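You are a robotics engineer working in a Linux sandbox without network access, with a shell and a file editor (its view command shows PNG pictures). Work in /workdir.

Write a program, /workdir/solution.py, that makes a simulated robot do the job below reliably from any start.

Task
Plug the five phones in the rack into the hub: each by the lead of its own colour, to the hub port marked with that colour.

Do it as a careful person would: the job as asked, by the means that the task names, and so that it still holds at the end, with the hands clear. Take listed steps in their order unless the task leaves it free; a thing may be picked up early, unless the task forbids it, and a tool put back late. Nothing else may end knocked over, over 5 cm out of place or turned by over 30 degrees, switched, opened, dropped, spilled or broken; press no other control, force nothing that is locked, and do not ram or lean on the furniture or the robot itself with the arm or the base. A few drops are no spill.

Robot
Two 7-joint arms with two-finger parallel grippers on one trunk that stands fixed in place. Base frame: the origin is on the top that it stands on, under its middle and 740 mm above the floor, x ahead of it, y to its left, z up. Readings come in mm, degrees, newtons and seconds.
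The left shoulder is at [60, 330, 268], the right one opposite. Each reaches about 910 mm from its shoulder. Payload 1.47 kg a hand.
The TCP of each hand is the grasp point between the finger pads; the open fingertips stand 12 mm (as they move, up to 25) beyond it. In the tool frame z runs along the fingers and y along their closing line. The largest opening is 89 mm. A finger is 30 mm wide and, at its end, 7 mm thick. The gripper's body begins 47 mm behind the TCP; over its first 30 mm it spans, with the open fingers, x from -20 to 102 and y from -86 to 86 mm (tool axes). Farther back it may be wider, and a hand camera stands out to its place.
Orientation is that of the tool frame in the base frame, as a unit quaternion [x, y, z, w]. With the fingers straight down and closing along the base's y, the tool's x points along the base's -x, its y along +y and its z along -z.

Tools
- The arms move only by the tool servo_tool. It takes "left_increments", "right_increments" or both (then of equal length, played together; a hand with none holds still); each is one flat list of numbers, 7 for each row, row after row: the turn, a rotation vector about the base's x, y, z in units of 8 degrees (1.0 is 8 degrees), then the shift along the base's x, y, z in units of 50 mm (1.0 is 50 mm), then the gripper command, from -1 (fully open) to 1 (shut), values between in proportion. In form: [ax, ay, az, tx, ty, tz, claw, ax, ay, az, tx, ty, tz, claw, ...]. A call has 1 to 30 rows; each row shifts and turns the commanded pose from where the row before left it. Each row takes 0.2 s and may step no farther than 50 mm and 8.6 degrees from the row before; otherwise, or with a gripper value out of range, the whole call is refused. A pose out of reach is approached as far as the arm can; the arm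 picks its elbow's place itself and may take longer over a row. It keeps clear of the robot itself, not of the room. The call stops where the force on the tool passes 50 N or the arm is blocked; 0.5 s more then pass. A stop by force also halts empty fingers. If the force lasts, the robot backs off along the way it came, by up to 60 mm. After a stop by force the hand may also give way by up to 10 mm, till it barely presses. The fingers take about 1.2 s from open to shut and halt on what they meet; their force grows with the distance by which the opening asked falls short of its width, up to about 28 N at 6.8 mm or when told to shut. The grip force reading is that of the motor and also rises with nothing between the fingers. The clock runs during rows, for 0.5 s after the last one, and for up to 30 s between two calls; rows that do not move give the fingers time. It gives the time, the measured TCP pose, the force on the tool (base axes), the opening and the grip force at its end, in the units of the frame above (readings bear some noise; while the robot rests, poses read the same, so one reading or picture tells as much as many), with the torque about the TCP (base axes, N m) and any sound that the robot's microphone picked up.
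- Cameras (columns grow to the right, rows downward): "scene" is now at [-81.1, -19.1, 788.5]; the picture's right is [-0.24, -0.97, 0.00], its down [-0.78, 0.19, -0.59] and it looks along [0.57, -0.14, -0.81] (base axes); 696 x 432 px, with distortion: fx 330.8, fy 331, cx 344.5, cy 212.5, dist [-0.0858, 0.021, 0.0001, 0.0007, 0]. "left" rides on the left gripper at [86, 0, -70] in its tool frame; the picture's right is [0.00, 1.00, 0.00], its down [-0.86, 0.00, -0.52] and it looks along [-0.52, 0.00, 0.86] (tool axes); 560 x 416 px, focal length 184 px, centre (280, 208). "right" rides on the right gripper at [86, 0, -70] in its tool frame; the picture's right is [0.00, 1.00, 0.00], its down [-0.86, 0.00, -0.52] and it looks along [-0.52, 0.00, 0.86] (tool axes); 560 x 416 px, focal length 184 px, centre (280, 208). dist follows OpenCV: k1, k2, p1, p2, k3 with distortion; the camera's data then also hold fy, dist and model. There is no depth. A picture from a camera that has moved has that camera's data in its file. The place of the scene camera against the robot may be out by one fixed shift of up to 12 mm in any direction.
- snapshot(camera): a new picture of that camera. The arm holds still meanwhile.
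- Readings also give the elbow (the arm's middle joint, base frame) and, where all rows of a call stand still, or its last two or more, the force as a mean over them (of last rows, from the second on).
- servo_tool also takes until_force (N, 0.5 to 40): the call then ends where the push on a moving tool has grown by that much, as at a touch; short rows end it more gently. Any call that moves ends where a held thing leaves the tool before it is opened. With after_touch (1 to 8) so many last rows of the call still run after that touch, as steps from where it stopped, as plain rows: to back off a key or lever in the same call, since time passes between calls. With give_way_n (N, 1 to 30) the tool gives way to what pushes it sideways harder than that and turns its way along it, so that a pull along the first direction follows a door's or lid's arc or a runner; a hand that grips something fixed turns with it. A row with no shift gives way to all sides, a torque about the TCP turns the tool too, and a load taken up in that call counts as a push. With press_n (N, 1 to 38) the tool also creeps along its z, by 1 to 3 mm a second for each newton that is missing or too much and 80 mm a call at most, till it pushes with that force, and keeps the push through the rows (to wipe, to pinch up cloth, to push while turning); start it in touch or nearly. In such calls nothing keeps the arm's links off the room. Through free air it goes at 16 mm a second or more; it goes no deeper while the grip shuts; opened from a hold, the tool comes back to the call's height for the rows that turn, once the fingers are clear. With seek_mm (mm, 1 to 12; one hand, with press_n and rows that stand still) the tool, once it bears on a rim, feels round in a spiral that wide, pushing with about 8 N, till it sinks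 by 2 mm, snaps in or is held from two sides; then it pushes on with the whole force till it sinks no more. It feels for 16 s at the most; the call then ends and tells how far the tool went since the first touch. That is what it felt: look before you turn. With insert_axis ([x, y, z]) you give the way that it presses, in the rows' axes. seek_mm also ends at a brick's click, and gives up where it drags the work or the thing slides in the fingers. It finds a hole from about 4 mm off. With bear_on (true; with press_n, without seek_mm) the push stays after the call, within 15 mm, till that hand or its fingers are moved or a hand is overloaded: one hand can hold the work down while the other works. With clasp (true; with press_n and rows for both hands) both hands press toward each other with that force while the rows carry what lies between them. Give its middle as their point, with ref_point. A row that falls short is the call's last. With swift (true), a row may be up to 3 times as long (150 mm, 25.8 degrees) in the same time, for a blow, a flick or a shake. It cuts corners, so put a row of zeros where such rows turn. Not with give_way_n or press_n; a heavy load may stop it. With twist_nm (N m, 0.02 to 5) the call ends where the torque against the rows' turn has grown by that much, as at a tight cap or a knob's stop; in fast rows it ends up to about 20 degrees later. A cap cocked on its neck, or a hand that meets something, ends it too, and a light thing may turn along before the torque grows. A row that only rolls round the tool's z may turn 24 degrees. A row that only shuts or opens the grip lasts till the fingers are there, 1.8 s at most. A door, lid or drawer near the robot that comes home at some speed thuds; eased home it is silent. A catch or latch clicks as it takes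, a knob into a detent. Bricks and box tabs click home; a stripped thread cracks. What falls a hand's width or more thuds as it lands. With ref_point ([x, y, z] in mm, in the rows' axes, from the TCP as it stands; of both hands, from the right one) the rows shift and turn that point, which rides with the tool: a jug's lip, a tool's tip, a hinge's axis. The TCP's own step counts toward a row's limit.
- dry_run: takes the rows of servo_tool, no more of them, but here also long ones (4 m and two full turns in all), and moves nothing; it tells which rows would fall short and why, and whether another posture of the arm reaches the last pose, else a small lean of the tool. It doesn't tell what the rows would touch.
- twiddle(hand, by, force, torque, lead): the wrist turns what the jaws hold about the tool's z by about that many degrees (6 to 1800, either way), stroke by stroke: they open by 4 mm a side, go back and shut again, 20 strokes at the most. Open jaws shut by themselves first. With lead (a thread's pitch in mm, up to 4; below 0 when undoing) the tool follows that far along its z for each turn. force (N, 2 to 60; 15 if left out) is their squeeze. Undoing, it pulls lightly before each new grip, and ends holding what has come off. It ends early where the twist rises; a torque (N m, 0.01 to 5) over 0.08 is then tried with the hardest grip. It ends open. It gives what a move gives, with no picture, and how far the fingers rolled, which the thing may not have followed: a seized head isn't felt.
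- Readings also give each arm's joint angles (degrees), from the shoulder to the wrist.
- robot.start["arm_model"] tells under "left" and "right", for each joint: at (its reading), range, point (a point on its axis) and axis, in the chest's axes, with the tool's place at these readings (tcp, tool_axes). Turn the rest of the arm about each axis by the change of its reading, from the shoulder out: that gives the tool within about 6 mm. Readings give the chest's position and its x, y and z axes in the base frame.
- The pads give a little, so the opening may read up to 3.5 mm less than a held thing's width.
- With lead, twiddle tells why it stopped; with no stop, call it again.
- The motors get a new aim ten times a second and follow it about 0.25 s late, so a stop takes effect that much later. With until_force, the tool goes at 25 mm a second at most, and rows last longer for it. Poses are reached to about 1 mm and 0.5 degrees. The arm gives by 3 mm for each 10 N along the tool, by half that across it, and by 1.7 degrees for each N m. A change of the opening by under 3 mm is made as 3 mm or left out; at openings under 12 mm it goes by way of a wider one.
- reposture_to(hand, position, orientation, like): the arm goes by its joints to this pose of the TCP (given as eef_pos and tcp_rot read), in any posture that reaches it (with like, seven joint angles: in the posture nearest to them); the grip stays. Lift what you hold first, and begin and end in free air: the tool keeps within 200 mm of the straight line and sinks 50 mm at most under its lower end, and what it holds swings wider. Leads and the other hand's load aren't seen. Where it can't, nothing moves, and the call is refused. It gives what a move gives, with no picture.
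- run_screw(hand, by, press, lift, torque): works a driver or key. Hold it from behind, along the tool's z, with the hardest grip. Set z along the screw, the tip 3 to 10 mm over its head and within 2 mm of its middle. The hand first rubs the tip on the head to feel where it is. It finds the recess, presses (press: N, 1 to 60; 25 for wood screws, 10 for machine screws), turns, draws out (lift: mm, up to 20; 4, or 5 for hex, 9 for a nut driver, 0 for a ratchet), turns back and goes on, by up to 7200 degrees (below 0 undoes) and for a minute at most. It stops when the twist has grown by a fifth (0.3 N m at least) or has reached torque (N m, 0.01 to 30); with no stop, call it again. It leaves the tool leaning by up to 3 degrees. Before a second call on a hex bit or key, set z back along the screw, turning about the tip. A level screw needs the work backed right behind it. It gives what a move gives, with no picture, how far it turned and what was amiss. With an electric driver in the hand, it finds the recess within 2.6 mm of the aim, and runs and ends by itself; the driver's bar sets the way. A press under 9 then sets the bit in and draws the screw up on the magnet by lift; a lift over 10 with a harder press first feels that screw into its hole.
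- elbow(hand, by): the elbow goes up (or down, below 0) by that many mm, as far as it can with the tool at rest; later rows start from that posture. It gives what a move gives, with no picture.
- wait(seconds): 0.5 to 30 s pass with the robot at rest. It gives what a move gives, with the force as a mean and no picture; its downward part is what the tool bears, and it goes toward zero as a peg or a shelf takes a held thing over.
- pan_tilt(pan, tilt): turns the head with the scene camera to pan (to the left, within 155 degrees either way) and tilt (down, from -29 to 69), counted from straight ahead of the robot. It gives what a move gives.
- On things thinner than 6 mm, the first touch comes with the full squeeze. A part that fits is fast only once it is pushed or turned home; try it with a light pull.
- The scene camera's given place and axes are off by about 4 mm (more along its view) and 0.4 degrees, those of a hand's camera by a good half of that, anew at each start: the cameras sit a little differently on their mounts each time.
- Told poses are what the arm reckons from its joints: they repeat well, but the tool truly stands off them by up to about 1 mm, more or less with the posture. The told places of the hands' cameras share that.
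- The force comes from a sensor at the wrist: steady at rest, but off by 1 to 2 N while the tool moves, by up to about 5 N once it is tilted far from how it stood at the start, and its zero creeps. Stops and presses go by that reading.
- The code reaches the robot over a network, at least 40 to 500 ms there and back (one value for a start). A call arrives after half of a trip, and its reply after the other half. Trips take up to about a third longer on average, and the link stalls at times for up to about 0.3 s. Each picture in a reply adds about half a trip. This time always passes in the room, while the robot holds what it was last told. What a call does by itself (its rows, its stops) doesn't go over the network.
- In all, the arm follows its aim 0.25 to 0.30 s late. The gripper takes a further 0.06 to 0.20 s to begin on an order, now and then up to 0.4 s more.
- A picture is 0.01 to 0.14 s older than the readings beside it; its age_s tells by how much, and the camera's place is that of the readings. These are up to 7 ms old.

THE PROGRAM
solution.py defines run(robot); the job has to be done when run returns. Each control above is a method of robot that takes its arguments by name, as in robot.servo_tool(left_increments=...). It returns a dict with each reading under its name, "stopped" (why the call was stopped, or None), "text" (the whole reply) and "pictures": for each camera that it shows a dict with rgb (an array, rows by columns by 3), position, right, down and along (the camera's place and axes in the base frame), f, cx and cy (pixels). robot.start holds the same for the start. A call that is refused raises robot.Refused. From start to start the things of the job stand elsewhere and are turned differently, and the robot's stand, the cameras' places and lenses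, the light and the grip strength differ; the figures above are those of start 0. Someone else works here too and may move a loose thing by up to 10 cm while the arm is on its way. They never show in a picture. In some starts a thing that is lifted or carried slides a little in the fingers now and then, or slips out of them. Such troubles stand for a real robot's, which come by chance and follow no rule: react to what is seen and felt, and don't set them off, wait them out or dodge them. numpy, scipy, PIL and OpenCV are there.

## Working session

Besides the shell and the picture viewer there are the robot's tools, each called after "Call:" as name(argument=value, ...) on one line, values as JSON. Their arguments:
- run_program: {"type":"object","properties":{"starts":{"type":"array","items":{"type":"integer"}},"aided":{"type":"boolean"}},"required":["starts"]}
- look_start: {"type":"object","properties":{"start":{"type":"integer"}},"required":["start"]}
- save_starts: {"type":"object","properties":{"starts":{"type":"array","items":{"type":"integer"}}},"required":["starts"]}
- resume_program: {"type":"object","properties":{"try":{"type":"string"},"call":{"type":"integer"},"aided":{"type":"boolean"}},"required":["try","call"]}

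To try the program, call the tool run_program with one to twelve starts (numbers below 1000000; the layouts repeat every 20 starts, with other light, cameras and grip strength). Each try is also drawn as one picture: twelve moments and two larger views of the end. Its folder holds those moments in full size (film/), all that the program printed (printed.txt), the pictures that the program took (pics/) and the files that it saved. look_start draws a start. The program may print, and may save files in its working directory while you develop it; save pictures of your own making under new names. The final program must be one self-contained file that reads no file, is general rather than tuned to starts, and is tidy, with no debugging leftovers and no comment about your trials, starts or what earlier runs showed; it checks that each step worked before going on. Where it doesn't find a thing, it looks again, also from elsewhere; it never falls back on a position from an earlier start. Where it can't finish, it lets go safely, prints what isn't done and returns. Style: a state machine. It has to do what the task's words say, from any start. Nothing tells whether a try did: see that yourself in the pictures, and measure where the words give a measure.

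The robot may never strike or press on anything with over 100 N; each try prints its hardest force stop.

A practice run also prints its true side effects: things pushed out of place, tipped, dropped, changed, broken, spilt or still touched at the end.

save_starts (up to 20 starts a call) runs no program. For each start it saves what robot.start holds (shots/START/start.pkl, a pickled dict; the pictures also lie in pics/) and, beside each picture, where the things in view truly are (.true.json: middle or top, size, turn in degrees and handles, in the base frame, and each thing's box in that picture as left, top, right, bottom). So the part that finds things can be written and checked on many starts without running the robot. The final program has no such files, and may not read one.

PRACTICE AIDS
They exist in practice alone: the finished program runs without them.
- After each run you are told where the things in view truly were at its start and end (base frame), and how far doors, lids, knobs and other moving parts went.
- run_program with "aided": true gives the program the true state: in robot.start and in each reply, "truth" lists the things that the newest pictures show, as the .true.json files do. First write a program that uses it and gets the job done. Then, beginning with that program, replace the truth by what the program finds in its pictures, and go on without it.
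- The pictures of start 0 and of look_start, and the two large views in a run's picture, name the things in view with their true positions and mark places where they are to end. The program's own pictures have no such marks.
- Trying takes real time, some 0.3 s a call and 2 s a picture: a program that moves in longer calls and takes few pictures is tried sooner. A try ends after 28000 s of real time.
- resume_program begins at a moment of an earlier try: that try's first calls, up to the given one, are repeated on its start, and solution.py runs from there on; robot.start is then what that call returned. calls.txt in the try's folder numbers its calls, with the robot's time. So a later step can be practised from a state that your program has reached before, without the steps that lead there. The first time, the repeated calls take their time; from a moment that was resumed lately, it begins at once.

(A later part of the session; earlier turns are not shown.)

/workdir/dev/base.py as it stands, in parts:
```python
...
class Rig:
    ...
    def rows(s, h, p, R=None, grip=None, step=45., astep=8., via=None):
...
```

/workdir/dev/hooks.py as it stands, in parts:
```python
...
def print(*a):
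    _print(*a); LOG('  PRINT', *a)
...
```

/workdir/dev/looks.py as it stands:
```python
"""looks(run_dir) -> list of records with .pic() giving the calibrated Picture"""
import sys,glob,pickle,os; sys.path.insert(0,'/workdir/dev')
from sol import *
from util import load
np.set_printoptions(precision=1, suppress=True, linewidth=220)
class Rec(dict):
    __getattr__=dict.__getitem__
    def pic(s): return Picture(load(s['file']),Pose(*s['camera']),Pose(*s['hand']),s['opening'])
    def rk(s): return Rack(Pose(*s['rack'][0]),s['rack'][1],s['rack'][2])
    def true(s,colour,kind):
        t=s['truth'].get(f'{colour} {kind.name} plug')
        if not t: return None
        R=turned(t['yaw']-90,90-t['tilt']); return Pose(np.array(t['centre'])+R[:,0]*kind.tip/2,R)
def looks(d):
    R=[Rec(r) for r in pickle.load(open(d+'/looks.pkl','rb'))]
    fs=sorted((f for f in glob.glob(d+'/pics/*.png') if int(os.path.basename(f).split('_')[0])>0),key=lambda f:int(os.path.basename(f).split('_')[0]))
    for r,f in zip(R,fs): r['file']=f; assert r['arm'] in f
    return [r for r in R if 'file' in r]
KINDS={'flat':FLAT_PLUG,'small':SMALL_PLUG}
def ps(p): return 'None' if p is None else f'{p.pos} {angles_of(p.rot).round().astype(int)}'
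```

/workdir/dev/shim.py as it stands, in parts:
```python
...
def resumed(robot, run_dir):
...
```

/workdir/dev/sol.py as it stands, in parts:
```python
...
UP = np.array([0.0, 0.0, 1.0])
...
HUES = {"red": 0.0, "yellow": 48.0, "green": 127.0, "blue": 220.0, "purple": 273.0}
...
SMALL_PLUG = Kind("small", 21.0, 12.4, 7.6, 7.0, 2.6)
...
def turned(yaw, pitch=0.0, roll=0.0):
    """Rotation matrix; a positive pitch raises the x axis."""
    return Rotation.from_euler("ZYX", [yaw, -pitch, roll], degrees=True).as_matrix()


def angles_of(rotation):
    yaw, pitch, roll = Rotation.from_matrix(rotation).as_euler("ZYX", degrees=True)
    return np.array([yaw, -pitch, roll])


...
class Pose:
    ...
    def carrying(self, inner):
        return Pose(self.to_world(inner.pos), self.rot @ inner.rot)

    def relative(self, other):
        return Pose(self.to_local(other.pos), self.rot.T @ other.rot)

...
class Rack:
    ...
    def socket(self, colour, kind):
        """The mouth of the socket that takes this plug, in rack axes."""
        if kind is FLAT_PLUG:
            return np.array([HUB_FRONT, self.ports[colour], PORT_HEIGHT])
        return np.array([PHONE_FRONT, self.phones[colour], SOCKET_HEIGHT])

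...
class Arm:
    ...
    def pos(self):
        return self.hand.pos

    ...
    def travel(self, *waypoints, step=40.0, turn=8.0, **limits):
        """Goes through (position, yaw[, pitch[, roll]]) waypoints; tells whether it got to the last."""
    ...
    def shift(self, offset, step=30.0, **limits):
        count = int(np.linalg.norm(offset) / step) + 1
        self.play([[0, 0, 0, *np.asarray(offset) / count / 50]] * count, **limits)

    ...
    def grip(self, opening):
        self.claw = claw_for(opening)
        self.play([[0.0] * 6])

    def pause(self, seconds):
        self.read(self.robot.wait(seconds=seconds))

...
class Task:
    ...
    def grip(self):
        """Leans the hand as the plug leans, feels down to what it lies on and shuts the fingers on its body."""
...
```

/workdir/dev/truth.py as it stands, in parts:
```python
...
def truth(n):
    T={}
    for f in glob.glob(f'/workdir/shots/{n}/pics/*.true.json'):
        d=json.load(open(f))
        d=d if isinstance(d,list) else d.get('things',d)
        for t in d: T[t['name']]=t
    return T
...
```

View /workdir/runs/021_start18/film.png

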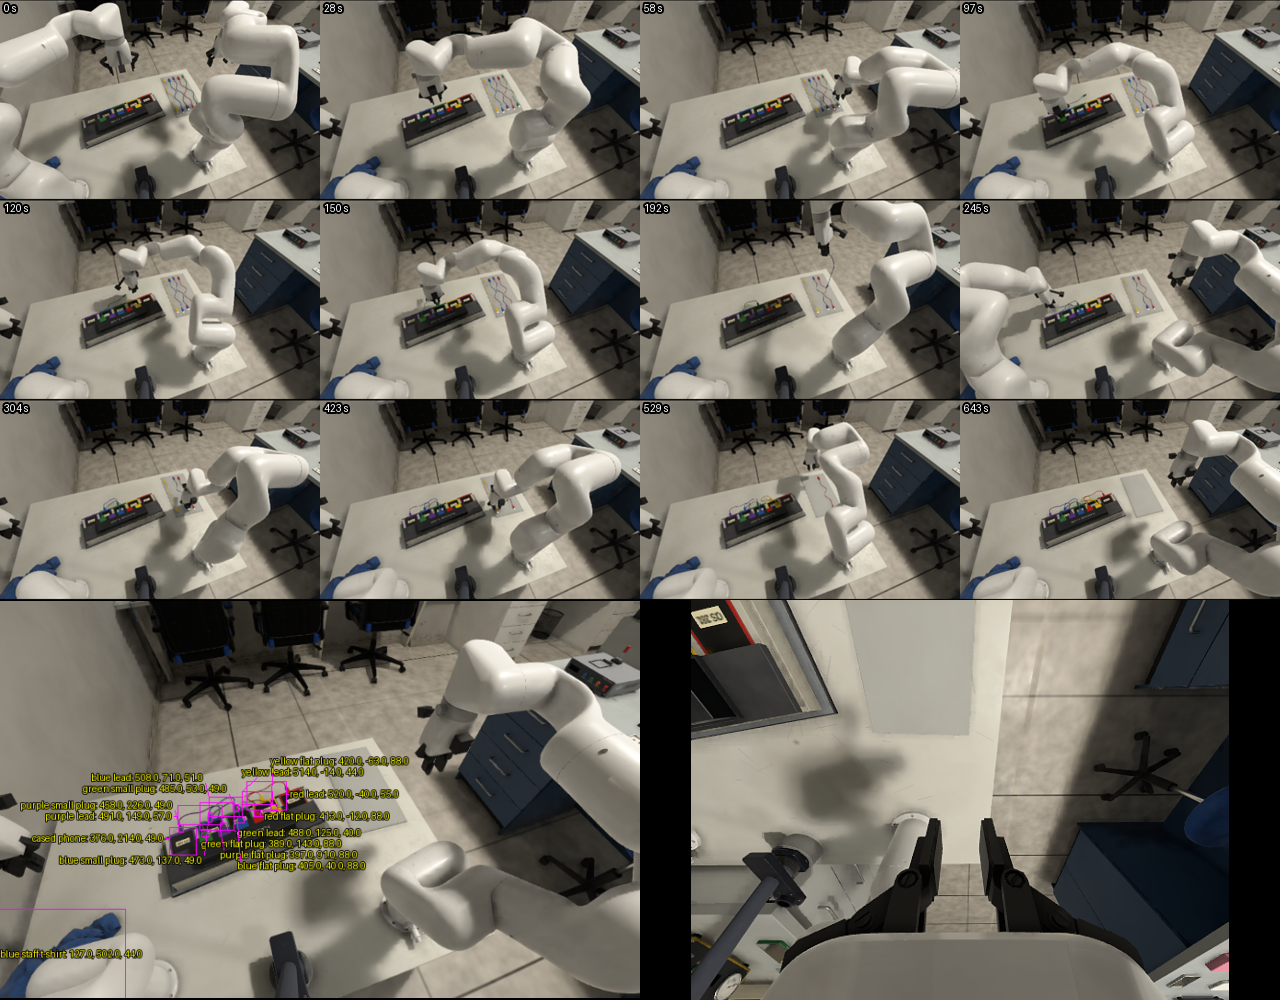

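```bash
cd /workdir && cat > dev/t31.py <<'E'
from looks import *
import sys
for d in sys.argv[1:]:
    L=looks('/workdir/runs/'+d); last=None
    for r in L:
        if not r.rack: continue
        t=r.true('blue',SMALL_PLUG)
        if t is None or t.pos[2]<40: continue
        rk=r.rk(); home=rk.pose.carrying(Pose(rk.socket('blue',SMALL_PLUG)+(10.5,0,0),np.eye(3)))
        h=home.relative(t); print(d,r.n,r.job,r.where[:2],ps(h))
E
cd dev; python t31.py 021_start16 021_start18 | cut -c1-150; grep -n -A22 "CARRY blue small" ../runs/021_start18/log.txt | cut -c1-220
```

```text
021_start16 189 ('blue', 'small') ['aim', 'run'] [27.4  0.  -0.3] [ 0 -5  0]
021_start16 190 ('blue', 'small') ['look_at_hold', 'run'] [27.4  0.  -0.3] [ 0 -5  0]
021_start16 209 ('blue', 'small') ['confirm_seat', 'release'] [ 1.9 -0.7  1.3] [-5  5  0]
021_start16 212 ('purple', 'flat') ['overlook', 'plugs_around'] [ 1.9 -0.7  1.3] [-5  5  0]
021_start16 214 ('purple', 'flat') ['plugs_around', 'find'] [ 1.9 -0.7  1.3] [-5  5  0]
021_start16 217 ('purple', 'flat') ['measure', 'inspect'] [ 1.9 -0.7  1.3] [-5  5  0]
021_start16 220 ('purple', 'flat') ['measure', 'inspect'] [ 1.9 -0.7  1.3] [-5  5  0]
021_start16 223 ('purple', 'flat') ['measure', 'inspect'] [ 1.9 -0.7  1.3] [-5  5  0]
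021_start16 232 ('purple', 'flat') ['look_at_hold', 'run'] [ 1.9 -0.7  1.3] [-5  5  0]
021_start16 238 ('purple', 'flat') ['aim', 'run'] [ 1.9 -0.7  1.3] [-5  5  0]
021_start16 240 ('purple', 'flat') ['look_at_hold', 'run'] [ 3.7 -0.8  1.2] [-7  4  0]
021_start16 261 ('purple', 'flat') ['confirm_seat', 'release'] [ 3.7 -0.9  1.2] [-9  3  0]
021_start16 265 ('purple', 'small') ['overlook', 'plugs_around'] [ 3.7 -0.9  1.2] [-9  3  0]
021_start16 267 ('purple', 'small') ['plugs_around', 'find'] [ 3.7 -0.9  1.2] [-9  3  0]
021_start16 270 ('purple', 'small') ['measure', 'inspect'] [ 2.9 -1.   1.2] [-8  3  0]
021_start16 273 ('purple', 'small') ['measure', 'inspect'] [ 2.9 -1.   1.2] [-8  3  0]
021_start16 276 ('purple', 'small') ['measure', 'inspect'] [ 2.9 -1.   1.2] [-8  3  0]
021_start16 285 ('purple', 'small') ['look_at_hold', 'run'] [ 2.9 -1.   1.2] [-8  3  0]
021_start16 289 ('purple', 'small') ['aim', 'run'] [ 2.9 -1.   1.2] [-8  3  0]
021_start16 290 ('purple', 'small') ['look_at_hold', 'run'] [ 2.9 -1.   1.2] [-8  3  0]
021_start16 306 ('purple', 'small') ['confirm_seat', 'release'] [ 2.9 -1.   1.2] [-8  3  0]
021_start16 309 ('yellow', 'flat') ['overlook', 'plugs_around'] [ 2.9 -1.   1.2] [-8  3  0]
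021_start16 311 ('yellow', 'flat') ['plugs_around', 'find'] [ 2.9 -1.   1.2] [-8  3  0]
021_start16 314 ('yellow', 'flat') ['measure', 'inspect'] [ 2.9 -1.   1.2] [-8  3  0]
021_start16 317 ('yellow', 'flat') ['measure', 'inspect'] [ 2.9 -1.   1.2] [-8  3  0]
021_start16 320 ('yellow', 'flat') ['measure', 'inspect'] [ 2.9 -1.   1.2] [-8  3  0]
021_start16 328 ('yellow', 'flat') ['look_at_hold', 'run'] [ 2.9 -1.   1.2] [-8  3  0]
021_start16 334 ('yellow', 'flat') ['aim', 'run'] [ 2.9 -1.   1.2] [-8  3  0]
021_start16 336 ('yellow', 'flat') ['look_at_hold', 'run'] [ 5.2 -2.2  1.2] [-9  3  0]
021_start16 357 ('yellow', 'flat') ['confirm_seat', 'release'] [ 4.3 -2.1  1.2] [-10   3   0]
021_start16 359 ('yellow', 'small') ['overlook', 'plugs_around'] [ 4.3 -2.1  1.2] [-10   3   0]
021_start16 361 ('yellow', 'small') ['plugs_around', 'find'] [ 4.3 -2.1  1.2] [-10   3   0]
021_start16 364 ('yellow', 'small') ['measure', 'inspect'] [ 3.  -1.8  1.2] [-11   3   0]
021_start16 366 ('yellow', 'small') ['measure', 'inspect'] [ 3.  -1.8  1.2] [-11   3   0]
021_start16 369 ('yellow', 'small') ['measure', 'inspect'] [ 3.  -1.8  1.2] [-11   3   0]
021_start16 377 ('yellow', 'small') ['look_at_hold', 'run'] [ 3.  -1.8  1.2] [-11   3   0]
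021_start16 381 ('yellow', 'small') ['aim', 'run'] [ 3.  -1.8  1.2] [-11   3   0]
021_start16 382 ('yellow', 'small') ['look_at_hold', 'run'] [ 3.  -1.8  1.2] [-11   3   0]
021_start16 400 ('yellow', 'small') ['confirm_seat', 'release'] [ 3.  -1.8  0.1] [-11   2   0]
021_start16 402 ('red', 'flat') ['overlook', 'plugs_around'] [ 3.  -1.8  0.1] [-11   2   0]
021_start16 404 ('red', 'flat') ['plugs_around', 'find'] [ 3.  -1.8  0.1] [-11   2   0]
021_start16 407 ('red', 'flat') ['measure', 'inspect'] [ 3.  -1.8  0.1] [-11   2   0]
021_start16 409 ('red', 'flat') ['measure', 'inspect'] [ 3.  -1.8  0.1] [-11   2   0]
021_start16 412 ('red', 'flat') ['measure', 'inspect'] [ 3.  -1.8  0.1] [-11   2   0]
021_start16 419 ('red', 'flat') ['look_at_hold', 'run'] [ 3.  -1.8  0.1] [-11   2   0]
021_start16 425 ('red', 'flat') ['aim', 'run'] [ 3.  -1.8  0.1] [-11   2   0]
021_start16 427 ('red', 'flat') ['look_at_hold', 'run'] [ 3.8 -2.   0.1] [-10   2   0]
021_start16 444 ('red', 'flat') ['confirm_seat', 'release'] [ 3.6 -3.   0.1] [-10   1   0]
021_start16 446 ('red', 'small') ['overlook', 'plugs_around'] [ 3.6 -3.   0.1] [-10   1   0]
021_start16 448 ('red', 'small') ['plugs_around', 'find'] [ 3.6 -3.   0.1] [-10   1   0]
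021_start16 451 ('red', 'small') ['measure', 'inspect'] [ 2.5 -1.4  0.1] [-10   1   0]
021_start16 453 ('red', 'small') ['measure', 'inspect'] [ 2.5 -1.4  0.1] [-10   1   0]
021_start16 456 ('red', 'small') ['measure', 'inspect'] [ 2.5 -1.4  0.1] [-10   1   0]
021_start16 464 ('red', 'small') ['look_at_hold', 'run'] [ 2.5 -1.4  0.1] [-10   1   0]
021_start16 468 ('red', 'small') ['aim', 'run'] [ 2.5 -1.4  0.1] [-11   1   0]
021_start16 469 ('red', 'small') ['look_at_hold', 'run'] [ 2.5 -1.4  0.1] [-11   1   0]
021_start16 484 ('red', 'small') ['confirm_seat', 'release'] [ 2.5 -1.4  0.1] [-11   1   0]
021_start16 486 None ['review', 'run'] [ 2.5 -1.4  0.1] [-11   1   0]
021_start16 489 None ['review', 'run'] [ 3.6 -2.5  0.1] [-11   1   0]
021_start16 491 None ['review', 'run'] [ 2.2 -2.5  0.1] [-11   1   0]
021_start18 184 ('blue', 'small') ['aim', 'run'] [28.   0.6 -0. ] [0 0 0]
021_start18 185 ('blue', 'small') ['look_at_hold', 'run'] [28.   0.6 -0. ] [0 0 0]
021_start18 202 ('blue', 'small') ['confirm_seat', 'release'] [1.7 0.2 1.2] [-2  3  0]
021_start18 205 ('purple', 'flat') ['overlook', 'plugs_around'] [1.7 0.2 1.2] [-2  3  0]
021_start18 207 ('purple', 'flat') ['plugs_around', 'find'] [1.7 0.2 1.2] [-2  3  0]
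021_start18 210 ('purple', 'flat') ['measure', 'inspect'] [1.7 0.2 1.2] [-2  3  0]
021_start18 212 ('purple', 'flat') ['measure', 'inspect'] [1.7 0.2 1.2] [-2  3  0]
021_start18 215 ('purple', 'flat') ['measure', 'inspect'] [1.7 0.2 1.2] [-2  3  0]
021_start18 223 ('purple', 'flat') ['look_at_hold', 'run'] [1.7 0.2 1.2] [-2  3  0]
021_start18 229 ('purple', 'flat') ['aim', 'run'] [1.7 0.2 1.2] [-2  3  0]
021_start18 231 ('purple', 'flat') ['look_at_hold', 'run'] [1.  0.3 1.2] [-2  3  0]
021_start18 252 ('purple', 'flat') ['confirm_seat', 'release'] [ 0.9 -0.9  1.2] [-6  4  0]
021_start18 256 ('purple', 'small') ['overlook', 'plugs_around'] [ 0.9 -0.9  1.2] [-6  4  0]
021_start18 258 ('purple', 'small') ['plugs_around', 'find'] [ 0.9 -0.9  1.2] [-6  4  0]
021_start18 261 ('purple', 'small') ['measure', 'inspect'] [ 2.4 -0.9  1.2] [-6  4  0]
021_start18 264 ('purple', 'small') ['measure', 'inspect'] [ 2.4 -0.9  1.2] [-6  4  0]
021_start18 267 ('purple', 'small') ['measure', 'inspect'] [ 2.4 -0.9  1.2] [-6  4  0]
021_start18 274 ('purple', 'small') ['look_at_hold', 'run'] [ 2.4 -0.9  1.2] [-6  4  0]
021_start18 278 ('purple', 'small') ['aim', 'run'] [ 2.3 -1.1  1.2] [-8  4  0]
021_start18 279 ('purple', 'small') ['look_at_hold', 'run'] [ 2.3 -1.1  1.2] [-8  4  0]
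021_start18 296 ('purple', 'small') ['confirm_seat', 'release'] [ 2.3 -1.1  1.2] [-9  3  0]
021_start18 300 ('yellow', 'flat') ['overlook', 'plugs_around'] [ 2.3 -1.1  1.2] [-9  3  0]
021_start18 302 ('yellow', 'flat') ['plugs_around', 'find'] [ 2.3 -1.1  1.2] [-9  3  0]
021_start18 305 ('yellow', 'flat') ['measure', 'inspect'] [ 2.3 -1.1  1.2] [-9  3  0]
021_start18 307 ('yellow', 'flat') ['measure', 'inspect'] [ 2.3 -1.1  1.2] [-9  3  0]
021_start18 310 ('yellow', 'flat') ['measure', 'inspect'] [ 2.3 -1.1  1.2] [-9  3  0]
021_start18 318 ('yellow', 'flat') ['look_at_hold', 'run'] [ 2.3 -1.1  1.2] [-9  3  0]
021_start18 324 ('yellow', 'flat') ['aim', 'run'] [ 2.3 -1.1  1.2] [-9  3  0]
021_start18 326 ('yellow', 'flat') ['look_at_hold', 'run'] [ 2.2 -1.9  1.2] [-10   3   0]
021_start18 346 ('yellow', 'flat') ['confirm_seat', 'release'] [ 2.1 -3.   1.2] [-11   3   0]
021_start18 348 ('yellow', 'small') ['overlook', 'plugs_around'] [ 2.1 -3.   1.2] [-11   3   0]
021_start18 350 ('yellow', 'small') ['plugs_around', 'find'] [ 2.1 -3.   1.2] [-11   3   0]
021_start18 353 ('yellow', 'small') ['measure', 'inspect'] [ 2.6 -4.1  1.2] [-11   3   0]
021_start18 355 ('yellow', 'small') ['measure', 'inspect'] [ 2.6 -4.1  1.2] [-11   3   0]
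021_start18 358 ('yellow', 'small') ['measure', 'inspect'] [ 2.6 -4.1  1.2] [-11   3   0]
021_start18 365 ('yellow', 'small') ['look_at_hold', 'run'] [ 2.6 -4.1  1.2] [-11   3   0]
021_start18 369 ('yellow', 'small') ['aim', 'run'] [ 2.6 -4.2  1.2] [-12   3   0]
021_start18 370 ('yellow', 'small') ['look_at_hold', 'run'] [ 2.6 -4.2  1.2] [-12   3   0]
021_start18 386 ('yellow', 'small') ['confirm_seat', 'release'] [ 2.6 -4.2  1.1] [-12   2   0]
021_start18 388 ('red', 'flat') ['overlook', 'plugs_around'] [ 2.6 -4.2  1.1] [-12   2   0]
021_start18 390 ('red', 'flat') ['plugs_around', 'find'] [ 2.6 -4.2  1.1] [-12   2   0]
021_start18 393 ('red', 'flat') ['measure', 'inspect'] [ 2.6 -4.2  1.1] [-12   2   0]
021_start18 396 ('red', 'flat') ['measure', 'inspect'] [ 2.6 -4.2  1.1] [-12   2   0]
021_start18 399 ('red', 'flat') ['measure', 'inspect'] [ 2.6 -4.2  1.1] [-12   2   0]
021_start18 406 ('red', 'flat') ['look_at_hold', 'run'] [ 2.6 -4.2  1.1] [-12   2   0]
021_start18 412 ('red', 'flat') ['aim', 'run'] [ 2.6 -4.2  1.1] [-12   2   0]
021_start18 414 ('red', 'flat') ['look_at_hold', 'run'] [ 1.7 -3.4  1.1] [-12   2   0]
021_start18 433 ('red', 'flat') ['confirm_seat', 'release'] [ 1.7 -3.4  0.1] [-13   2   0]
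021_start18 435 ('red', 'small') ['overlook', 'plugs_around'] [ 1.7 -3.4  0.1] [-13   2   0]
021_start18 437 ('red', 'small') ['plugs_around', 'find'] [ 1.7 -3.4  0.1] [-13   2   0]
021_start18 440 ('red', 'small') ['measure', 'inspect'] [ 2.7 -3.8  0.1] [-13   2   0]
021_start18 443 ('red', 'small') ['measure', 'inspect'] [ 2.7 -3.8  0.1] [-13   2   0]
021_start18 446 ('red', 'small') ['measure', 'inspect'] [ 2.7 -3.8  0.1] [-13   2   0]
021_start18 453 ('red', 'small') ['look_at_hold', 'run'] [ 2.7 -3.8  0.1] [-13   2   0]
021_start18 457 ('red', 'small') ['aim', 'run'] [ 2.7 -3.8  0.1] [-13   2   0]
021_start18 458 ('red', 'small') ['look_at_hold', 'run'] [ 2.7 -3.8  0.1] [-13   2   0]
021_start18 477 ('red', 'small') ['confirm_seat', 'release'] [ 2.7 -3.8  0.1] [-13   1   0]
021_start18 479 None ['review', 'run'] [ 2.7 -3.8  0.1] [-13   1   0]
021_start18 482 None ['review', 'run'] [ 2.  -3.   0.1] [-13   1   0]
021_start18 484 None ['review', 'run'] [ 1.  -2.9  0.1] [-12   1   0]
61:[180 252s] CARRY blue small l [547.9 215.8  45.4] [  42   25  -29  121   19   39 -102]
62-[182 261s] AIM blue small l [503.7 143.2  69.6] [ 69  24 -48 124  26  42  12]
63-[184 262s]    socket None
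64-[185 262s]    inhand [ -7.6  -0.  -21.4] [0 0 0] true [ -7.1   0.5 -21.8] [0 0 0] 12.3
65-[185 262s] PUSH blue small l [509.6 143.9  70.8] [ 69  24 -48 123  26  43  12]
66-[197 274s]    probe [ 0.3 -0.3] True touch [-0.1 -0.2  0.1] end [-5.8  0.5  0.6] rest [ 2.4  1.3 -0.2] F 0.4:2 -0.1:4 -0.9:6 -1.4:9 -1.5:10 -2.7:13 -2.9:14 -3.8:17 -5.8:16
67-[197 274s] RELEASE blue small l [484.  140.5  70.5] [ 72  20 -49 128  23  40  15]
68-[202 278s]    seated? blue small True [ 1.7 -0.8  0. ] 0.09 true [1.7 0.2 1.2] [-2  3  0]
69-[202 278s] FIND purple flat l [413.9 129.5 170.3] [ 83 -13 -52 135 -13  53  48]
70-[207 284s]    plug flat [ 353.3 -378.1    4.6] [-2 13 -3] 0.06 true [ 360.  -376.3    9. ] [-4  0  0] other [ 636.2 -385.1    3.8] [179  -2  -1]
71-[207 284s] INSPECT purple flat r [ 516.1 -309.2  310.3] [ 37  -6 -33 109  -3  76   6]
72-[215 296s]    plug flat [ 359.2 -376.3    8.9] [-3  1 -1] 0.06 true [ 360.  -376.3    9. ] [-4  0  0] other [ 636.2 -385.1    3.8] [179  -2  -1]
73-[215 296s] GRIP purple flat r [ 365.9 -375.8   53.1] [ 32 -12 -44 161 -18  29   8]
74-[222 305s]    held [ -7.5   0.  -20.8] [0 1 0] 16.0 True 0.9
75-[223 305s]    inhand [ -7.5   0.  -20.8] [0 1 0] true [ -6.6   0.2 -21. ] [0 0 0] 16.0
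76-[223 305s] CARRY purple flat r [ 366.5 -376.8   51. ] [ 32 -12 -44 161 -17  29   7]
77-[223 305s]    landing [196.5 229.3   0. ] 60.250868834719675
78-[228 323s] AIM purple flat r [443.5  98.1 162.5] [ 66  25 -22  97  10  60  33]
79-[229 323s]    rack True [363.4  33.2] 8.49
80-[231 325s]    inhand [ -7.5   0.  -20.8] [0 1 0] true [ -7.3   0.1 -21.7] [1 0 0] 16.0
81-[231 325s] PUSH purple flat r [439.5  96.7 108.5] [ 65  28 -20 101  13  53  32]
82-[247 340s]    probe [-0.6 -0.7] True touch [-3.4 -0.1  0.2] end [-10.6   0.2   0.4] rest [ 0.8  0.3 -0.1] F 0.2:-0 -0.9:0 -2.2:2 -3.4:5 -3.8:6 -4.3:9 -5.3:9 -6.0:11 -6.4:13 -9.2:10 -10.6:11
83-[247 340s] RELEASE purple flat r [409.   93.  108.8] [ 68  24 -20 106  11  52  34]
```

```bash
cd /workdir && cat > dev/t32.py <<'E'
from looks import *
import sys
for d in sorted(glob.glob(f'/workdir/runs/{sys.argv[1]}_start*'),key=lambda d:int(d.split('start')[1])):
    L=looks(d); rows={}
    for r in L:
        if not r.rack: continue
        hub=r.truth.get('flashing hub')
        for c in HUES:
            for k in KINDS.values():
                key=c[0]+k.name[0]
                if key not in rows and not (r.job==(c,k.name) and r.where[0]=='confirm_seat'): continue
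                t=r.true(c,k)
                if t is None: continue
                rk=r.rk(); home=rk.pose.carrying(Pose(rk.socket(c,k)+(k.length/2,0,0),np.eye(3)))
                h=home.relative(t); rows.setdefault(key,[]).append(np.r_[h.pos,angles_of(h.rot)[:2]])
    print(d.split('/')[-1].ljust(12),' '.join(f'{k}:{v[0][0]:4.1f},{v[0][3]:3.0f}>{v[-1][3]:3.0f},{v[0][4]:2.0f}>{v[-1][4]:2.0f} |' for k,v in rows.items()))
E
cd dev; python t32.py 021
```

```text
021_start1   gf: 1.5,  0>  1,-1>-0 | gs: 1.2,  0>  2,-4>-1 | bf: 1.1, -0> -3,-2>-0 | bs: 0.4, -2> -4, 4>-2 | pf: 1.0,  0> -1,-1>-0 | ps: 1.2,  0>  0,-1>-1 | yf: 1.1, -0>  0,-0>-0 | ys:-0.2, -0>  0,-2>-2 | rf: 0.7, -0>  0,-0>-0 | rs: 0.3,  0>  0, 1> 1 |
021_start4   gf: 0.4, -1>  1,-0>-0 | gs: 0.4,  0>  2,-2>-2 | bf: 0.2, -0> -1,-1>-0 | bs: 1.7, -0> -3,-1>-1 | pf: 0.2,  0> -1,-2>-0 | ps: 1.3, -0>  0,-1>-1 | yf: 0.0, -0>  1,-0>-0 | ys:-0.8, -0>  0,-1>-2 | rf: 1.3, -0> -1,-2>-1 | rs:-0.3, -0>  0,-0>-0 |
021_start5   gf: 0.3,  0>  1,-1>-0 | gs: 0.5,  0>  1,-3>-2 | bf: 1.1, -0> -1,-0>-0 | bs:-0.5, -0> -1,-2>-1 | pf: 0.9,  0> -1,-1>-0 | ps:-0.7,  0> -0,-1>-1 | yf: 0.5, -0> -0,-1>-0 | ys:-0.2,  0> -0,-0>-1 | rf: 0.9, -0> -0,-0>-0 | rs: 0.0, -0> -0,-0>-0 |
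021_start9   gf: 1.1,  1>  1,-1>-0 | gs:-0.7, -0>  1,-2>-1 | bf: 0.1,  1> -2,-1>-0 | bs:-0.9, -1> -2,-2>-2 | pf:-0.6, -0> -2,-0>-0 | ps:-0.1, -1>  0,-1>-1 | yf: 0.1,  0>  0, 1>-0 | ys:-0.6,  0> -1,-1>-2 | rf: 1.4,  0>  0, 3> 1 | rs:-0.2, -0> -1,-0>-0 |
021_start10  gf:-1.5,  0>  1,-0>-0 | gs: 0.6,  0>  2,-1>-1 | bf: 1.4, -0> -3,-2>-0 | bs:-0.1, -0>  0,-1>-1 | pf: 0.3,  0> -1,-1>-0 | ps: 0.1,  0>  0,-1>-1 | yf: 1.4,  0>  2,-1>-0 | ys:-1.0, -0>  0,-1>-2 | rf: 0.4,  1>  0,-1>-0 | rs:-1.2, -0>  0,-0>-0 |
021_start13  gf:-0.0,  0>  1,-2>-0 | gs: 0.2,  0>  2,-2>-1 | bf: 0.5, -0> -1,-0>-0 | bs: 0.3,  0>  0,-0>-1 | pf: 0.4,  0> -1,-1>-0 | ps: 0.4,  0>  0,-1>-1 | yf:-0.0, -0>  1,-1>-0 | ys: 1.5,  0>  0,-3>-3 | rf: 0.7, -0>  0,-0>-0 | rs: 0.4, -0>  0,-0>-0 |
021_start14  gf: 1.2, -1>  3,-1>-0 | gs: 0.2,  0>  6,-1>-2 | bf: 1.1,  0> -2,-2>-0 | bs:-0.1, -0>  1,-0>-1 | pf: 0.4,  1> -1,-1>-0 | ps: 1.6,  0>  2,-3>-1 | yf: 0.6,  0>  2,-0>-0 | ys:-3.0, -0>  1, 1>-2 | rf: 0.8, -1>  1,-0>-0 | rs: 1.0,  0>  1,-2>-2 |
021_start15  gf:-0.4,  0>  0,-1>-0 | gs:-2.6, -0>  0,-1>-1 | bf:-0.2, -0> -3,-1>-0 | bs: 0.1, -0> -1,-0>-1 | pf: 0.1,  0> -2,-1>-0 | ps: 0.5, -0>  0,-1>-1 | yf: 0.1, -0>  1, 3>-0 | ys:-4.1, -0> -1,-4>-3 | rf: 0.0, -0>  0,-1>-0 | rs:-4.1, -0> -1,-2>-2 |
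021_start16  gf: 0.9,  0>  0,-1>-0 | gs: 0.2, -0>  0,-1>-2 | bf: 1.0,  0> -1,-1>-0 | bs: 1.9, -5>-11, 5> 1 | pf: 1.2,  0> -1, 1>-0 | ps:-0.3,  1>  0,-2>-1 | yf: 1.1, -0>  1, 2>-0 | ys:-2.7,  0>  0,-1>-2 | rf: 1.0, -0>  0, 1>-0 | rs: 0.8,  0>  0,-1>-1 |
021_start17  gf: 0.1, -0>  1,-2>-0 | gs: 0.0, -0>  0,-1>-1 | bf:-0.3, -0> -2,-0>-0 | bs: 1.0, -1> -1,-1>-1 | pf: 1.3, -0> -5,-0>-0 | ps:-0.6, -0> -1,-2>-1 | yf: 0.8, -1>  0,-2>-0 | ys:-3.7, -0> -1,-0>-2 | rf:-0.2, -1>  0,-0>-0 | rs:-2.0,  0>  0,-0>-0 |
021_start18  gf: 0.8,  0>  2,-3>-0 | gs: 0.3, -0>  4,-1>-2 | bf: 0.7,  0> -1, 2>-0 | bs: 1.7, -2>-12, 3> 1 | pf: 0.3,  1> -0,-1>-0 | ps: 1.1, -0> -0,-0>-1 | yf: 0.1,  0>  1,-0>-0 | ys:-0.7, -0>  1,-1>-2 | rf: 1.2,  0>  1,-2>-1 | rs: 1.0,  0>  1,-3>-3 |
021_start19  gf:-0.3, -0>  3,-3>-0 | gs:-0.6,  1>  4,-1>-2 | bf: 0.4, -0> -1,-2>-0 | bs:-0.9, -0> -3,-2>-2 | pf:-0.5,  0> -1,-1>-0 | ps:-1.9, -0>  1,-0>-1 | yf: 0.7,  1>  1, 1>-0 | ys:-2.2, -0> -0,-3>-2 | rf: 0.6, -0>  1,-1>-0 | rs:-1.1, -0> -0,-0>-0 |
```

```bash
cd /workdir && sed -n 190,204p runs/021_start18/calls.txt | cut -c1-200; cat dev/shim.py; grep -h -B0 "probe.*True" runs/021_start*/log.txt | sed 's/.*touch/touch/' | awk '{print}' | cut -c1-200 | sed -n 1,40p
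```

```text
190 267.7 s servo_tool
191 268.5 s servo_tool
192 269.4 s servo_tool
193 270.2 s servo_tool
194 271.1 s servo_tool
195 271.9 s servo_tool
196 272.8 s servo_tool
197 274.0 s servo_tool
198 275.0 s servo_tool
199 276.3 s servo_tool
200 277.5 s servo_tool
201 278.5 s servo_tool
202 278.6 s snapshot
203 281.2 s servo_tool
204 283.1 s servo_tool
# ---- dev shim for resumed experiments
import pickle as _pk, sys as _sys
def resumed(robot, run_dir):
    R=_pk.load(open('/workdir/runs/'+run_dir+'/looks.pkl','rb'))
    st=dict(robot.wait(seconds=0.5)); pics={}
    class Rob:
        Refused=robot.Refused
        def __getattr__(s,k): return getattr(robot,k)
    rob=Rob(); rob.start=st
    st['pictures']={n:dict(position=[0,0,0],right=[1,0,0],down=[0,1,0],along=[0,0,1]) for n in('left','right')}
    t=Task(rob)
    for arm in (t.left,t.right):
        r=[r for r in R if r['arm']==arm.name][-1]; arm.lens=Pose(*r['hand']).relative(Pose(*r['camera']))
    r=R[-1]; t.rack=Rack(Pose(*r['rack'][0]),r['rack'][1],r['rack'][2])
    return t
def goto(arm,pos,rot,step=12,turn=6,**k):
    rv=Rotation.from_matrix(rot@arm.hand.rot.T).as_rotvec(degrees=True); d=np.asarray(pos)-arm.pos
    n=int(max(np.linalg.norm(d)/step,np.linalg.norm(rv)/turn))+1
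    arm.play([[*rv/n/8,*d/n/50]]*n,**k)
def measure(arm,colour,kind,pose):
    pics=[];yaw=arm.yaw+wrap(pose.yaw-arm.yaw)
    for x,y,z in((-45,50,85),(-45,-50,85),(6,0,45)):
        g=pose.pos+turned(yaw)@(x,y,z); arm.go((g*FLAT+max(g[2],arm.pos[2])*UP,yaw),(g,yaw),step=25); pics.append(arm.look())
    h=[p.gripper() for p in pics]
    pl=spot_plugs(pics[:2],colour,[kind],h[:2],pose.pos*FLAT); pl.sort(key=lambda f:np.linalg.norm(f[0].pose.pos-pose.pos)); p0=pl[0][0].pose
    fits=[fit_plug(pics,colour,kind,Pose(p0.pos*FLAT+6*UP,turned(p0.yaw,0,r)),(10,10,10,30,30,30),h) for r in(-90,0)]
    print('measure',[(f.pose.pos.round(1).tolist(),angles_of(f.pose.rot).round().tolist(),round(f.misfit,3)) for f in fits])
    return min(fits,key=lambda f:f.misfit).pose
touch [-1.6 -0.2 -0.3] end [-10.7   0.3   0.3] rest [0.9 0.8 0.2] F 0.5:-0 -1.0:2 -1.6:3 -2.0:4 -2.9:6 -3.2:8 -3.8:9 -4.0:11 -4.1:12 -5.2:13 -5.8:14 -6.0:16 -6.2:18 -10.7:15
--
touch [ 0.1  0.1 -0.4] end [-6.9  0.2  0.4] rest [ 2.6  0.2 -0.4] F 0.5:2 0.1:4 -1.0:6 -1.4:8 -1.4:9 -1.6:11 -1.7:13 -1.9:15 -2.0:18 -3.3:18 -3.4:20 -6.9:18
--
touch [-2.1 -0.4 -0.6] end [-10.4   0.    0. ] rest [ 1.2  0.1 -0.4] F -0.3:-0 -1.4:1 -2.1:3 -2.1:5 -3.3:6 -3.5:8 -4.0:10 -5.1:11 -5.1:11 -6.3:13 -6.5:15 -6.6:17 -10.4:14
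--
touch [-0.7 -1.8 -0.1] end [-8.4 -2.6  0.8] rest [ 3.3  0.5 -2.3] F -0.7:3 -1.5:4 -1.6:9 -1.7:10 -2.8:11 -2.9:15 -4.3:16 -5.2:17 -5.3:20 -6.5:20 -8.4:21
--
touch [-2.8 -0.1  0.1] end [-10.1  -0.3   0.4] rest [ 1.3  0.  -0.2] F -0.4:1 -1.7:1 -2.8:3 -3.2:4 -3.9:5 -4.1:7 -4.2:9 -4.3:11 -5.4:11 -5.7:13 -5.8:14 -6.9:15 -10.1:13
--
touch [-0.6  0.1  0.2] end [-7.6 -0.1  0.6] rest [ 1.9  0.2 -1.5] F 0.4:2 -0.6:3 -1.4:6 -1.9:7 -2.4:10 -3.2:12 -3.7:14 -3.8:17 -7.6:14
--
touch [-3.  -0.2 -0. ] end [-10.3  -0.6   0.2] rest [ 1.2  0.  -0.1] F -0.9:-0 -1.6:1 -3.0:3 -3.9:4 -4.7:6 -5.6:8 -6.4:9 -8.9:8 -10.3:8
--
touch [-2.4  0.1  0.1] end [-7.6  0.7  0.3] rest [ 3.9  1.3 -0.6] F 0.2:1 -1.3:2 -2.4:5 -2.8:7 -3.2:8 -3.8:10 -4.7:11 -7.6:9
--
touch [-2.4 -0.5  0.1] end [-10.8   0.2   0.4] rest [ 1.4  1.2 -2.4] F 0.1:-0 -1.7:0 -2.4:3 -2.5:5 -3.9:5 -4.2:8 -5.3:8 -5.8:10 -6.2:12 -8.3:12 -10.8:11
--
touch [-0.3  0.3  0.6] end [-6.6  0.3  0.7] rest [ 2.   0.8 -1.3] F 0.5:2 -0.3:3 -1.3:6 -1.8:8 -2.5:10 -3.0:12 -4.1:13 -6.6:11
--
touch [-3.7  0.4 -0.3] end [-12.4   0.    0.4] rest [ 3.2  0.3 -1.9] F -0.2:0 -2.5:1 -2.8:2 -3.7:4 -4.7:5 -5.7:8 -5.7:9 -5.7:11 -6.0:14 -7.5:13 -7.7:15 -7.8:18 -7.9:19 -10.1:18 -12.4:17
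--
touch [-0.7 -0.5  0.3] end [-6.8  0.3  0.3] rest [ 0.2 -0.5 -1.7] F -0.2:2 -0.7:4 -0.9:6 -1.4:8 -2.0:11 -2.9:13 -3.3:15 -3.4:17 -6.8:12
--
touch [-1.6 -0.2 -0.5] end [-9.   0.4 -0.2] rest [ 1.1  0.  -0.1] F 0.2:0 -1.2:1 -1.6:4 -1.9:6 -4.5:5 -4.6:6 -6.0:8 -6.7:8 -9.0:8
--
touch [-1.  -0.9 -0.3] end [-7.2 -1.4 -0.2] rest [ 0.5 -0.2 -0.2] F -1.0:3 -1.7:5 -2.2:7 -2.5:9 -3.0:12 -3.2:15 -4.4:15 -7.2:13
--
touch [-1.6 -0.2 -0.4] end [-10.3   0.5  -0. ] rest [1.1 0.4 0.2] F 0.5:0 -1.1:1 -1.6:4 -2.6:6 -3.1:7 -3.6:9 -4.7:9 -5.1:11 -5.2:12 -6.4:14 -6.5:17 -10.3:13
--
touch [-1.9 -0.1 -0.2] end [-8.  -1.   0.7] rest [ 2.4  0.  -1.8] F 0.1:1 -1.9:3 -2.3:5 -2.3:8 -2.8:10 -3.9:11 -4.8:13 -5.8:14 -8.0:13
--
touch [-1.7 -0.6  0. ] end [-9.1 -1.7  0. ] rest [ 1.7  1.  -2.8] F 0.3:0 -1.1:1 -1.7:3 -3.0:5 -3.5:6 -4.2:7 -5.5:9 -6.4:10 -8.0:10 -9.1:11
--
touch [-1.3 -0.1 -0.1] end [-8.3  0.2  0.5] rest [ 1.2  0.4 -0.9] F -1.3:3 -2.0:5 -2.3:8 -2.4:9 -2.6:12 -3.4:13 -3.5:14 -4.9:17 -5.0:20 -8.3:15
--
touch [-3.   0.1 -0.2] end [-10.2  -0.5   0.1] rest [ 1.3  0.1 -0.2] F -0.9:0 -1.7:1 -3.0:3 -4.2:5 -4.8:7 -5.4:8 -6.5:9 -8.8:9 -10.2:8
--
touch [-1.5  0.2  0.1] end [-8.2 -0.5  0.6] rest [ 2.6  1.1 -0.5] F 0.4:0 -0.5:2 -1.5:4 -2.4:7 -2.5:9 -3.1:10 -4.5:12 -4.6:14 -4.8:17 -6.2:17 -8.2:15
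--
```

```bash
cd /workdir && cat > dev/x2.py <<'E'

np.set_printoptions(precision=1, suppress=True, linewidth=250)
def run(robot):
    t=resumed(robot,'021_start18'); arm=t.left; arm.claw=1.0; ax=t.rack.pose.rot
    home=t.rack.pose.carrying(Pose(t.rack.socket('blue',SMALL_PLUG)+(10.5,0,0),np.eye(3)))
    def truth():
        r=robot.snapshot(camera='left'); T={x['name']:x for x in r['truth']}; q=T.get('blue small plug')
        R=turned(q['yaw']-90,90-q['tilt']); h=home.relative(Pose(np.array(q['centre'])+R[:,0]*3.5,R)); print('   truth',q,h.pos,angles_of(h.rot),[x['centre'] for x in r['truth'] if 'phone' in x['name']])
    p0=arm.pos
    def steps(d,n,stop):
        out=[]
        for i in range(n):
            arm.shift(ax[:,0]*d,step=3); f=arm.force@ax; p=(arm.pos-p0)@ax
            out.append(f'{p[0]:.1f}:{f[0]:.1f}'+(f'<{arm.heard}>' if arm.heard else ''))
            if stop(p,f): break
        print('step',d,' '.join(out),'| last',p,f)
    print('force',arm.force@ax); truth()
    steps(1.0,30,lambda p,f:p[0]>8 or f[0]<-20); truth()
    steps(-1.5,30,lambda p,f:f[0]>21); truth()
    steps(1.0,45,lambda p,f:p[0]>8 or f[0]<-20); truth()
E
cat dev/sol.py dev/shim.py dev/x2.py > solution.py
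```

```text
(no output)
```

Call:
resume_program(try="021_start18", call=197, aided=true)

```text
start 18: the program ran to its end; ended at 312 s after 48 calls; force stops 0; side effects: fr lead blue c is still touched; picture: runs/022_start18/film.png
truly, at the start (base frame, mm): green lead middle [497.0, -456.0, 7.0]; green flat plug middle [354.0, -452.0, 9.0], turned 88.0 degrees; green small plug middle [638.0, -460.0, 9.0], turned -92.0 degrees; red lead middle [486.0, -418.0, 7.0]; red flat plug middle [630.0, -422.0, 9.0], turned -92.0 degrees; red small plug middle [345.0, -413.0, 9.0], turned 88.0 degrees; purple lead middle [498.0, -380.0, 7.0]; purple flat plug middle [355.0, -376.0, 9.0], turned 88.0 degrees; purple small plug middle [640.0, -384.0, 9.0], turned -92.0 degrees; blue lead middle [487.0, -341.0, 7.0]; blue flat plug middle [630.0, -346.0, 9.0], turned -92.0 degrees; blue small plug middle [345.0, -337.0, 9.0], turned 88.0 degrees; yellow lead middle [498.0, -304.0, 7.0]; yellow flat plug middle [354.0, -300.0, 9.0], turned 88.0 degrees; yellow small plug middle [639.0, -308.0, 9.0], turned -92.0 degrees; flashing hub middle [363.0, 34.0, 86.0], turned 99.0 degrees
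truly, at the end (base frame, mm): green lead middle [494.0, 126.0, 43.0]; green flat plug middle [389.0, 143.0, 88.0], turned 100.0 degrees; green small plug middle [485.0, 53.0, 49.0], turned 102.0 degrees; red lead middle [486.0, -418.0, 7.0]; red flat plug middle [630.0, -422.0, 9.0], turned -92.0 degrees; red small plug middle [345.0, -413.0, 9.0], turned 88.0 degrees; purple lead middle [499.0, -381.0, 7.0]; purple flat plug middle [355.0, -376.0, 9.0], turned 86.0 degrees; purple small plug middle [640.0, -384.0, 9.0], turned -92.0 degrees; blue lead middle [511.0, 75.0, 51.0]; blue flat plug middle [405.0, 40.0, 88.0], turned 97.0 degrees; blue small plug middle [483.0, 139.0, 49.0], turned 98.0 degrees; yellow lead middle [498.0, -304.0, 7.0]; yellow flat plug middle [354.0, -300.0, 9.0], turned 88.0 degrees; yellow small plug middle [639.0, -308.0, 9.0], turned -92.0 degrees; cased phone middle [390.0, 127.0, 49.0], turned 98.0 degrees
force [ 2.5  0.8 -0.1]
   truth {'name': 'blue small plug', 'centre': [473.0, 139.0, 49.0], 'size': [12.0, 8.0, 28.0], 'yaw': 98.0, 'tilt': 90, 'foot_top_z': [45.0, 53.0]} [ 1.4 -0.2  0. ] [-0.4 -0.   0. ] [[389.0, 127.0, 49.0]]
step 1.0 0.2:-1.6 0.2:-1.9 0.8:-3.2 1.2:-4.4 1.3:-6.0 1.5:-8.3 1.6:-10.1 2.6:-9.9 6.4:-1.2<pop> 9.3:0.1 | last [ 9.3 -1.   0.8] [ 0.1 -0.  -0.2]
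   truth {'name': 'blue small plug', 'centre': [482.0, 140.0, 50.0], 'size': [12.0, 8.0, 28.0], 'yaw': 98.0, 'tilt': 90, 'foot_top_z': [46.0, 54.0]} [10.4 -0.5  1. ] [-0.4 -0.   0. ] [[390.0, 127.0, 49.0]]
step -1.5 8.2:0.4 6.9:0.1 6.0:1.7 4.7:4.2 4.3:5.6 3.9:7.2 3.6:9.2 3.1:11.9 3.0:13.9 1.6:15.1 1.1:16.8 0.9:19.3 0.8:22.1 | last [0.8 0.4 2.2] [22.1 -2.8 -7. ]
   truth {'name': 'blue small plug', 'centre': [475.0, 139.0, 51.0], 'size': [12.0, 8.0, 28.0], 'yaw': 99.0, 'tilt': 88, 'foot_top_z': [46.0, 55.0]} [ 3.3 -0.4  2.1] [ 0.6  2.  -0. ] [[389.0, 127.0, 50.0]]
step 1.0 0.8:20.7 0.8:19.1 0.8:17.3 0.9:15.3 0.9:13.1 1.0:10.4 1.1:8.8 0.9:6.1 0.9:6.3 1.0:4.0 1.0:2.0 1.3:-1.1 1.5:-2.8 1.6:-4.5 1.6:-4.4 2.0:-6.5 2.2:-9.2 2.4:-11.5 2.6:-11.7 9.8:-0.6 | last [ 9.8 -1.7  0.7] [-0.6 -0.4 -0.1]
   truth {'name': 'blue small plug', 'centre': [483.0, 139.0, 49.0], 'size': [12.0, 8.0, 28.0], 'yaw': 98.0, 'tilt': 90, 'foot_top_z': [46.0, 53.0]} [11.3 -1.6  0. ] [-0.4 -0.   0. ] [[390.0, 127.0, 49.0]]
```

```bash
cd /workdir && cat > dev/x2.py <<'E'

np.set_printoptions(precision=1, suppress=True, linewidth=250)
def run(robot):
    t=resumed(robot,'021_start18'); arm=t.left; arm.claw=1.0; ax=t.rack.pose.rot
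    home=t.rack.pose.carrying(Pose(t.rack.socket('blue',SMALL_PLUG)+(10.5,0,0),np.eye(3)))
    def truth():
        r=robot.snapshot(camera='left'); T={x['name']:x for x in r['truth']}; q=T.get('blue small plug')
        R=turned(q['yaw']-90,90-q['tilt']); h=home.relative(Pose(np.array(q['centre'])+R[:,0]*3.5,R)); print('   truth',q['centre'],h.pos,angles_of(h.rot),[x['centre'] for x in r['truth'] if 'phone' in x['name']],arm.heard)
    p0=arm.pos
    def steps(d,n,stop):
        out=[]; f=np.zeros(3)
        for i in range(n):
            arm.shift(ax@(d,0.3*f[1],0.3*f[2]),step=3); f=arm.force@ax; p=(arm.pos-p0)@ax
            out.append(f'{p[0]:.1f}:{f[0]:.1f}'+(f'<{arm.heard}>' if arm.heard else ''))
            if stop(p,f): break
        print('step',d,' '.join(out),'| last',p,f)
    print('force',arm.force@ax); truth()
    steps(-1.5,30,lambda p,f:f[0]>18); truth()
    steps(1.5,30,lambda p,f:f[0]<2); truth()
    arm.grip(24.4); truth()
    arm.travel((arm.pos + 40 * UP, arm.yaw, arm.hand.pitch), step=20); truth()
    for i in range(5): arm.pause(30); truth()
E
cat dev/sol.py dev/shim.py dev/x2.py > solution.py
```

```text
(no output)
```

Call:
resume_program(try="021_start18", call=197, aided=true)

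```text
start 18: the program ran to its end; ended at 444 s after 32 calls; force stops 0; side effects: none; picture: runs/023_start18/film.png
truly, at the start (base frame, mm): green lead middle [497.0, -456.0, 7.0]; green flat plug middle [354.0, -452.0, 9.0], turned 88.0 degrees; green small plug middle [638.0, -460.0, 9.0], turned -92.0 degrees; red lead middle [486.0, -418.0, 7.0]; red flat plug middle [630.0, -422.0, 9.0], turned -92.0 degrees; red small plug middle [345.0, -413.0, 9.0], turned 88.0 degrees; purple lead middle [498.0, -380.0, 7.0]; purple flat plug middle [355.0, -376.0, 9.0], turned 88.0 degrees; purple small plug middle [640.0, -384.0, 9.0], turned -92.0 degrees; blue lead middle [487.0, -341.0, 7.0]; blue flat plug middle [630.0, -346.0, 9.0], turned -92.0 degrees; blue small plug middle [345.0, -337.0, 9.0], turned 88.0 degrees; yellow lead middle [498.0, -304.0, 7.0]; yellow flat plug middle [354.0, -300.0, 9.0], turned 88.0 degrees; yellow small plug middle [639.0, -308.0, 9.0], turned -92.0 degrees; flashing hub middle [363.0, 34.0, 86.0], turned 99.0 degrees
truly, at the end (base frame, mm): green lead middle [488.0, 124.0, 40.0]; green flat plug middle [389.0, 143.0, 88.0], turned 100.0 degrees; green small plug middle [485.0, 53.0, 49.0], turned 102.0 degrees; red lead middle [486.0, -418.0, 7.0]; red flat plug middle [630.0, -422.0, 9.0], turned -92.0 degrees; red small plug middle [345.0, -413.0, 9.0], turned 88.0 degrees; purple lead middle [499.0, -381.0, 7.0]; purple flat plug middle [355.0, -376.0, 9.0], turned 86.0 degrees; purple small plug middle [640.0, -384.0, 9.0], turned -92.0 degrees; blue lead middle [508.0, 75.0, 51.0]; blue flat plug middle [405.0, 40.0, 88.0], turned 98.0 degrees; blue small plug middle [473.0,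 139.0, 49.0], turned 97.0 degrees; yellow lead middle [498.0, -304.0, 7.0]; yellow flat plug middle [354.0, -300.0, 9.0], turned 88.0 degrees; yellow small plug middle [639.0, -308.0, 9.0], turned -92.0 degrees; cased phone middle [389.0, 127.0, 49.0], turned 99.0 degrees
force [ 2.5  0.8 -0.1]
   truth [473.0, 139.0, 49.0] [ 1.4 -0.2  0. ] [-0.4 -0.   0. ] [[389.0, 127.0, 49.0]] 
step -1.5 0.0:3.9 -0.5:7.2 -0.5:10.1 -0.6:11.6 -0.7:13.8 -0.8:16.0 -1.0:19.5 | last [-1.   0.5  1.5] [19.5 -0.  -2.3]
   truth [473.0, 139.0, 50.0] [ 1.4 -0.1  1.1] [ 0.6  2.  -0. ] [[389.0, 127.0, 49.0]] 
step 1.5 -0.8:17.3 -0.6:14.1 -0.6:11.3 -0.5:8.8 -0.4:7.2 -0.4:5.5 -0.3:0.3 | last [-0.3  0.1  0.2] [ 0.3 -0.1  2.6]
   truth [473.0, 139.0, 49.0] [ 1.4 -0.2  0. ] [-0.4 -0.   0. ] [[389.0, 127.0, 49.0]] 
   truth [473.0, 139.0, 49.0] [ 1.4 -0.2  0. ] [-1.4 -0.   0. ] [[389.0, 127.0, 49.0]] 
   truth [473.0, 139.0, 49.0] [ 1.4 -0.2  0. ] [-1.4 -0.   0. ] [[389.0, 127.0, 49.0]] 
   truth [473.0, 139.0, 49.0] [ 1.4 -0.2  0. ] [-1.4 -0.   0. ] [[389.0, 127.0, 49.0]] 
   truth [473.0, 139.0, 49.0] [ 1.4 -0.2  0. ] [-1.4 -0.   0. ] [[389.0, 127.0, 49.0]] 
   truth [473.0, 139.0, 49.0] [ 1.4 -0.2  0. ] [-1.4 -0.   0. ] [[389.0, 127.0, 49.0]] 
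   truth [473.0, 139.0, 49.0] [ 1.4 -0.2  0. ] [-1.4 -0.   0. ] [[389.0, 127.0, 49.0]] 
   truth [473.0, 139.0, 49.0] [ 1.4 -0.2  0. ] [-1.4 -0.   0. ] [[389.0, 127.0, 49.0]]
```

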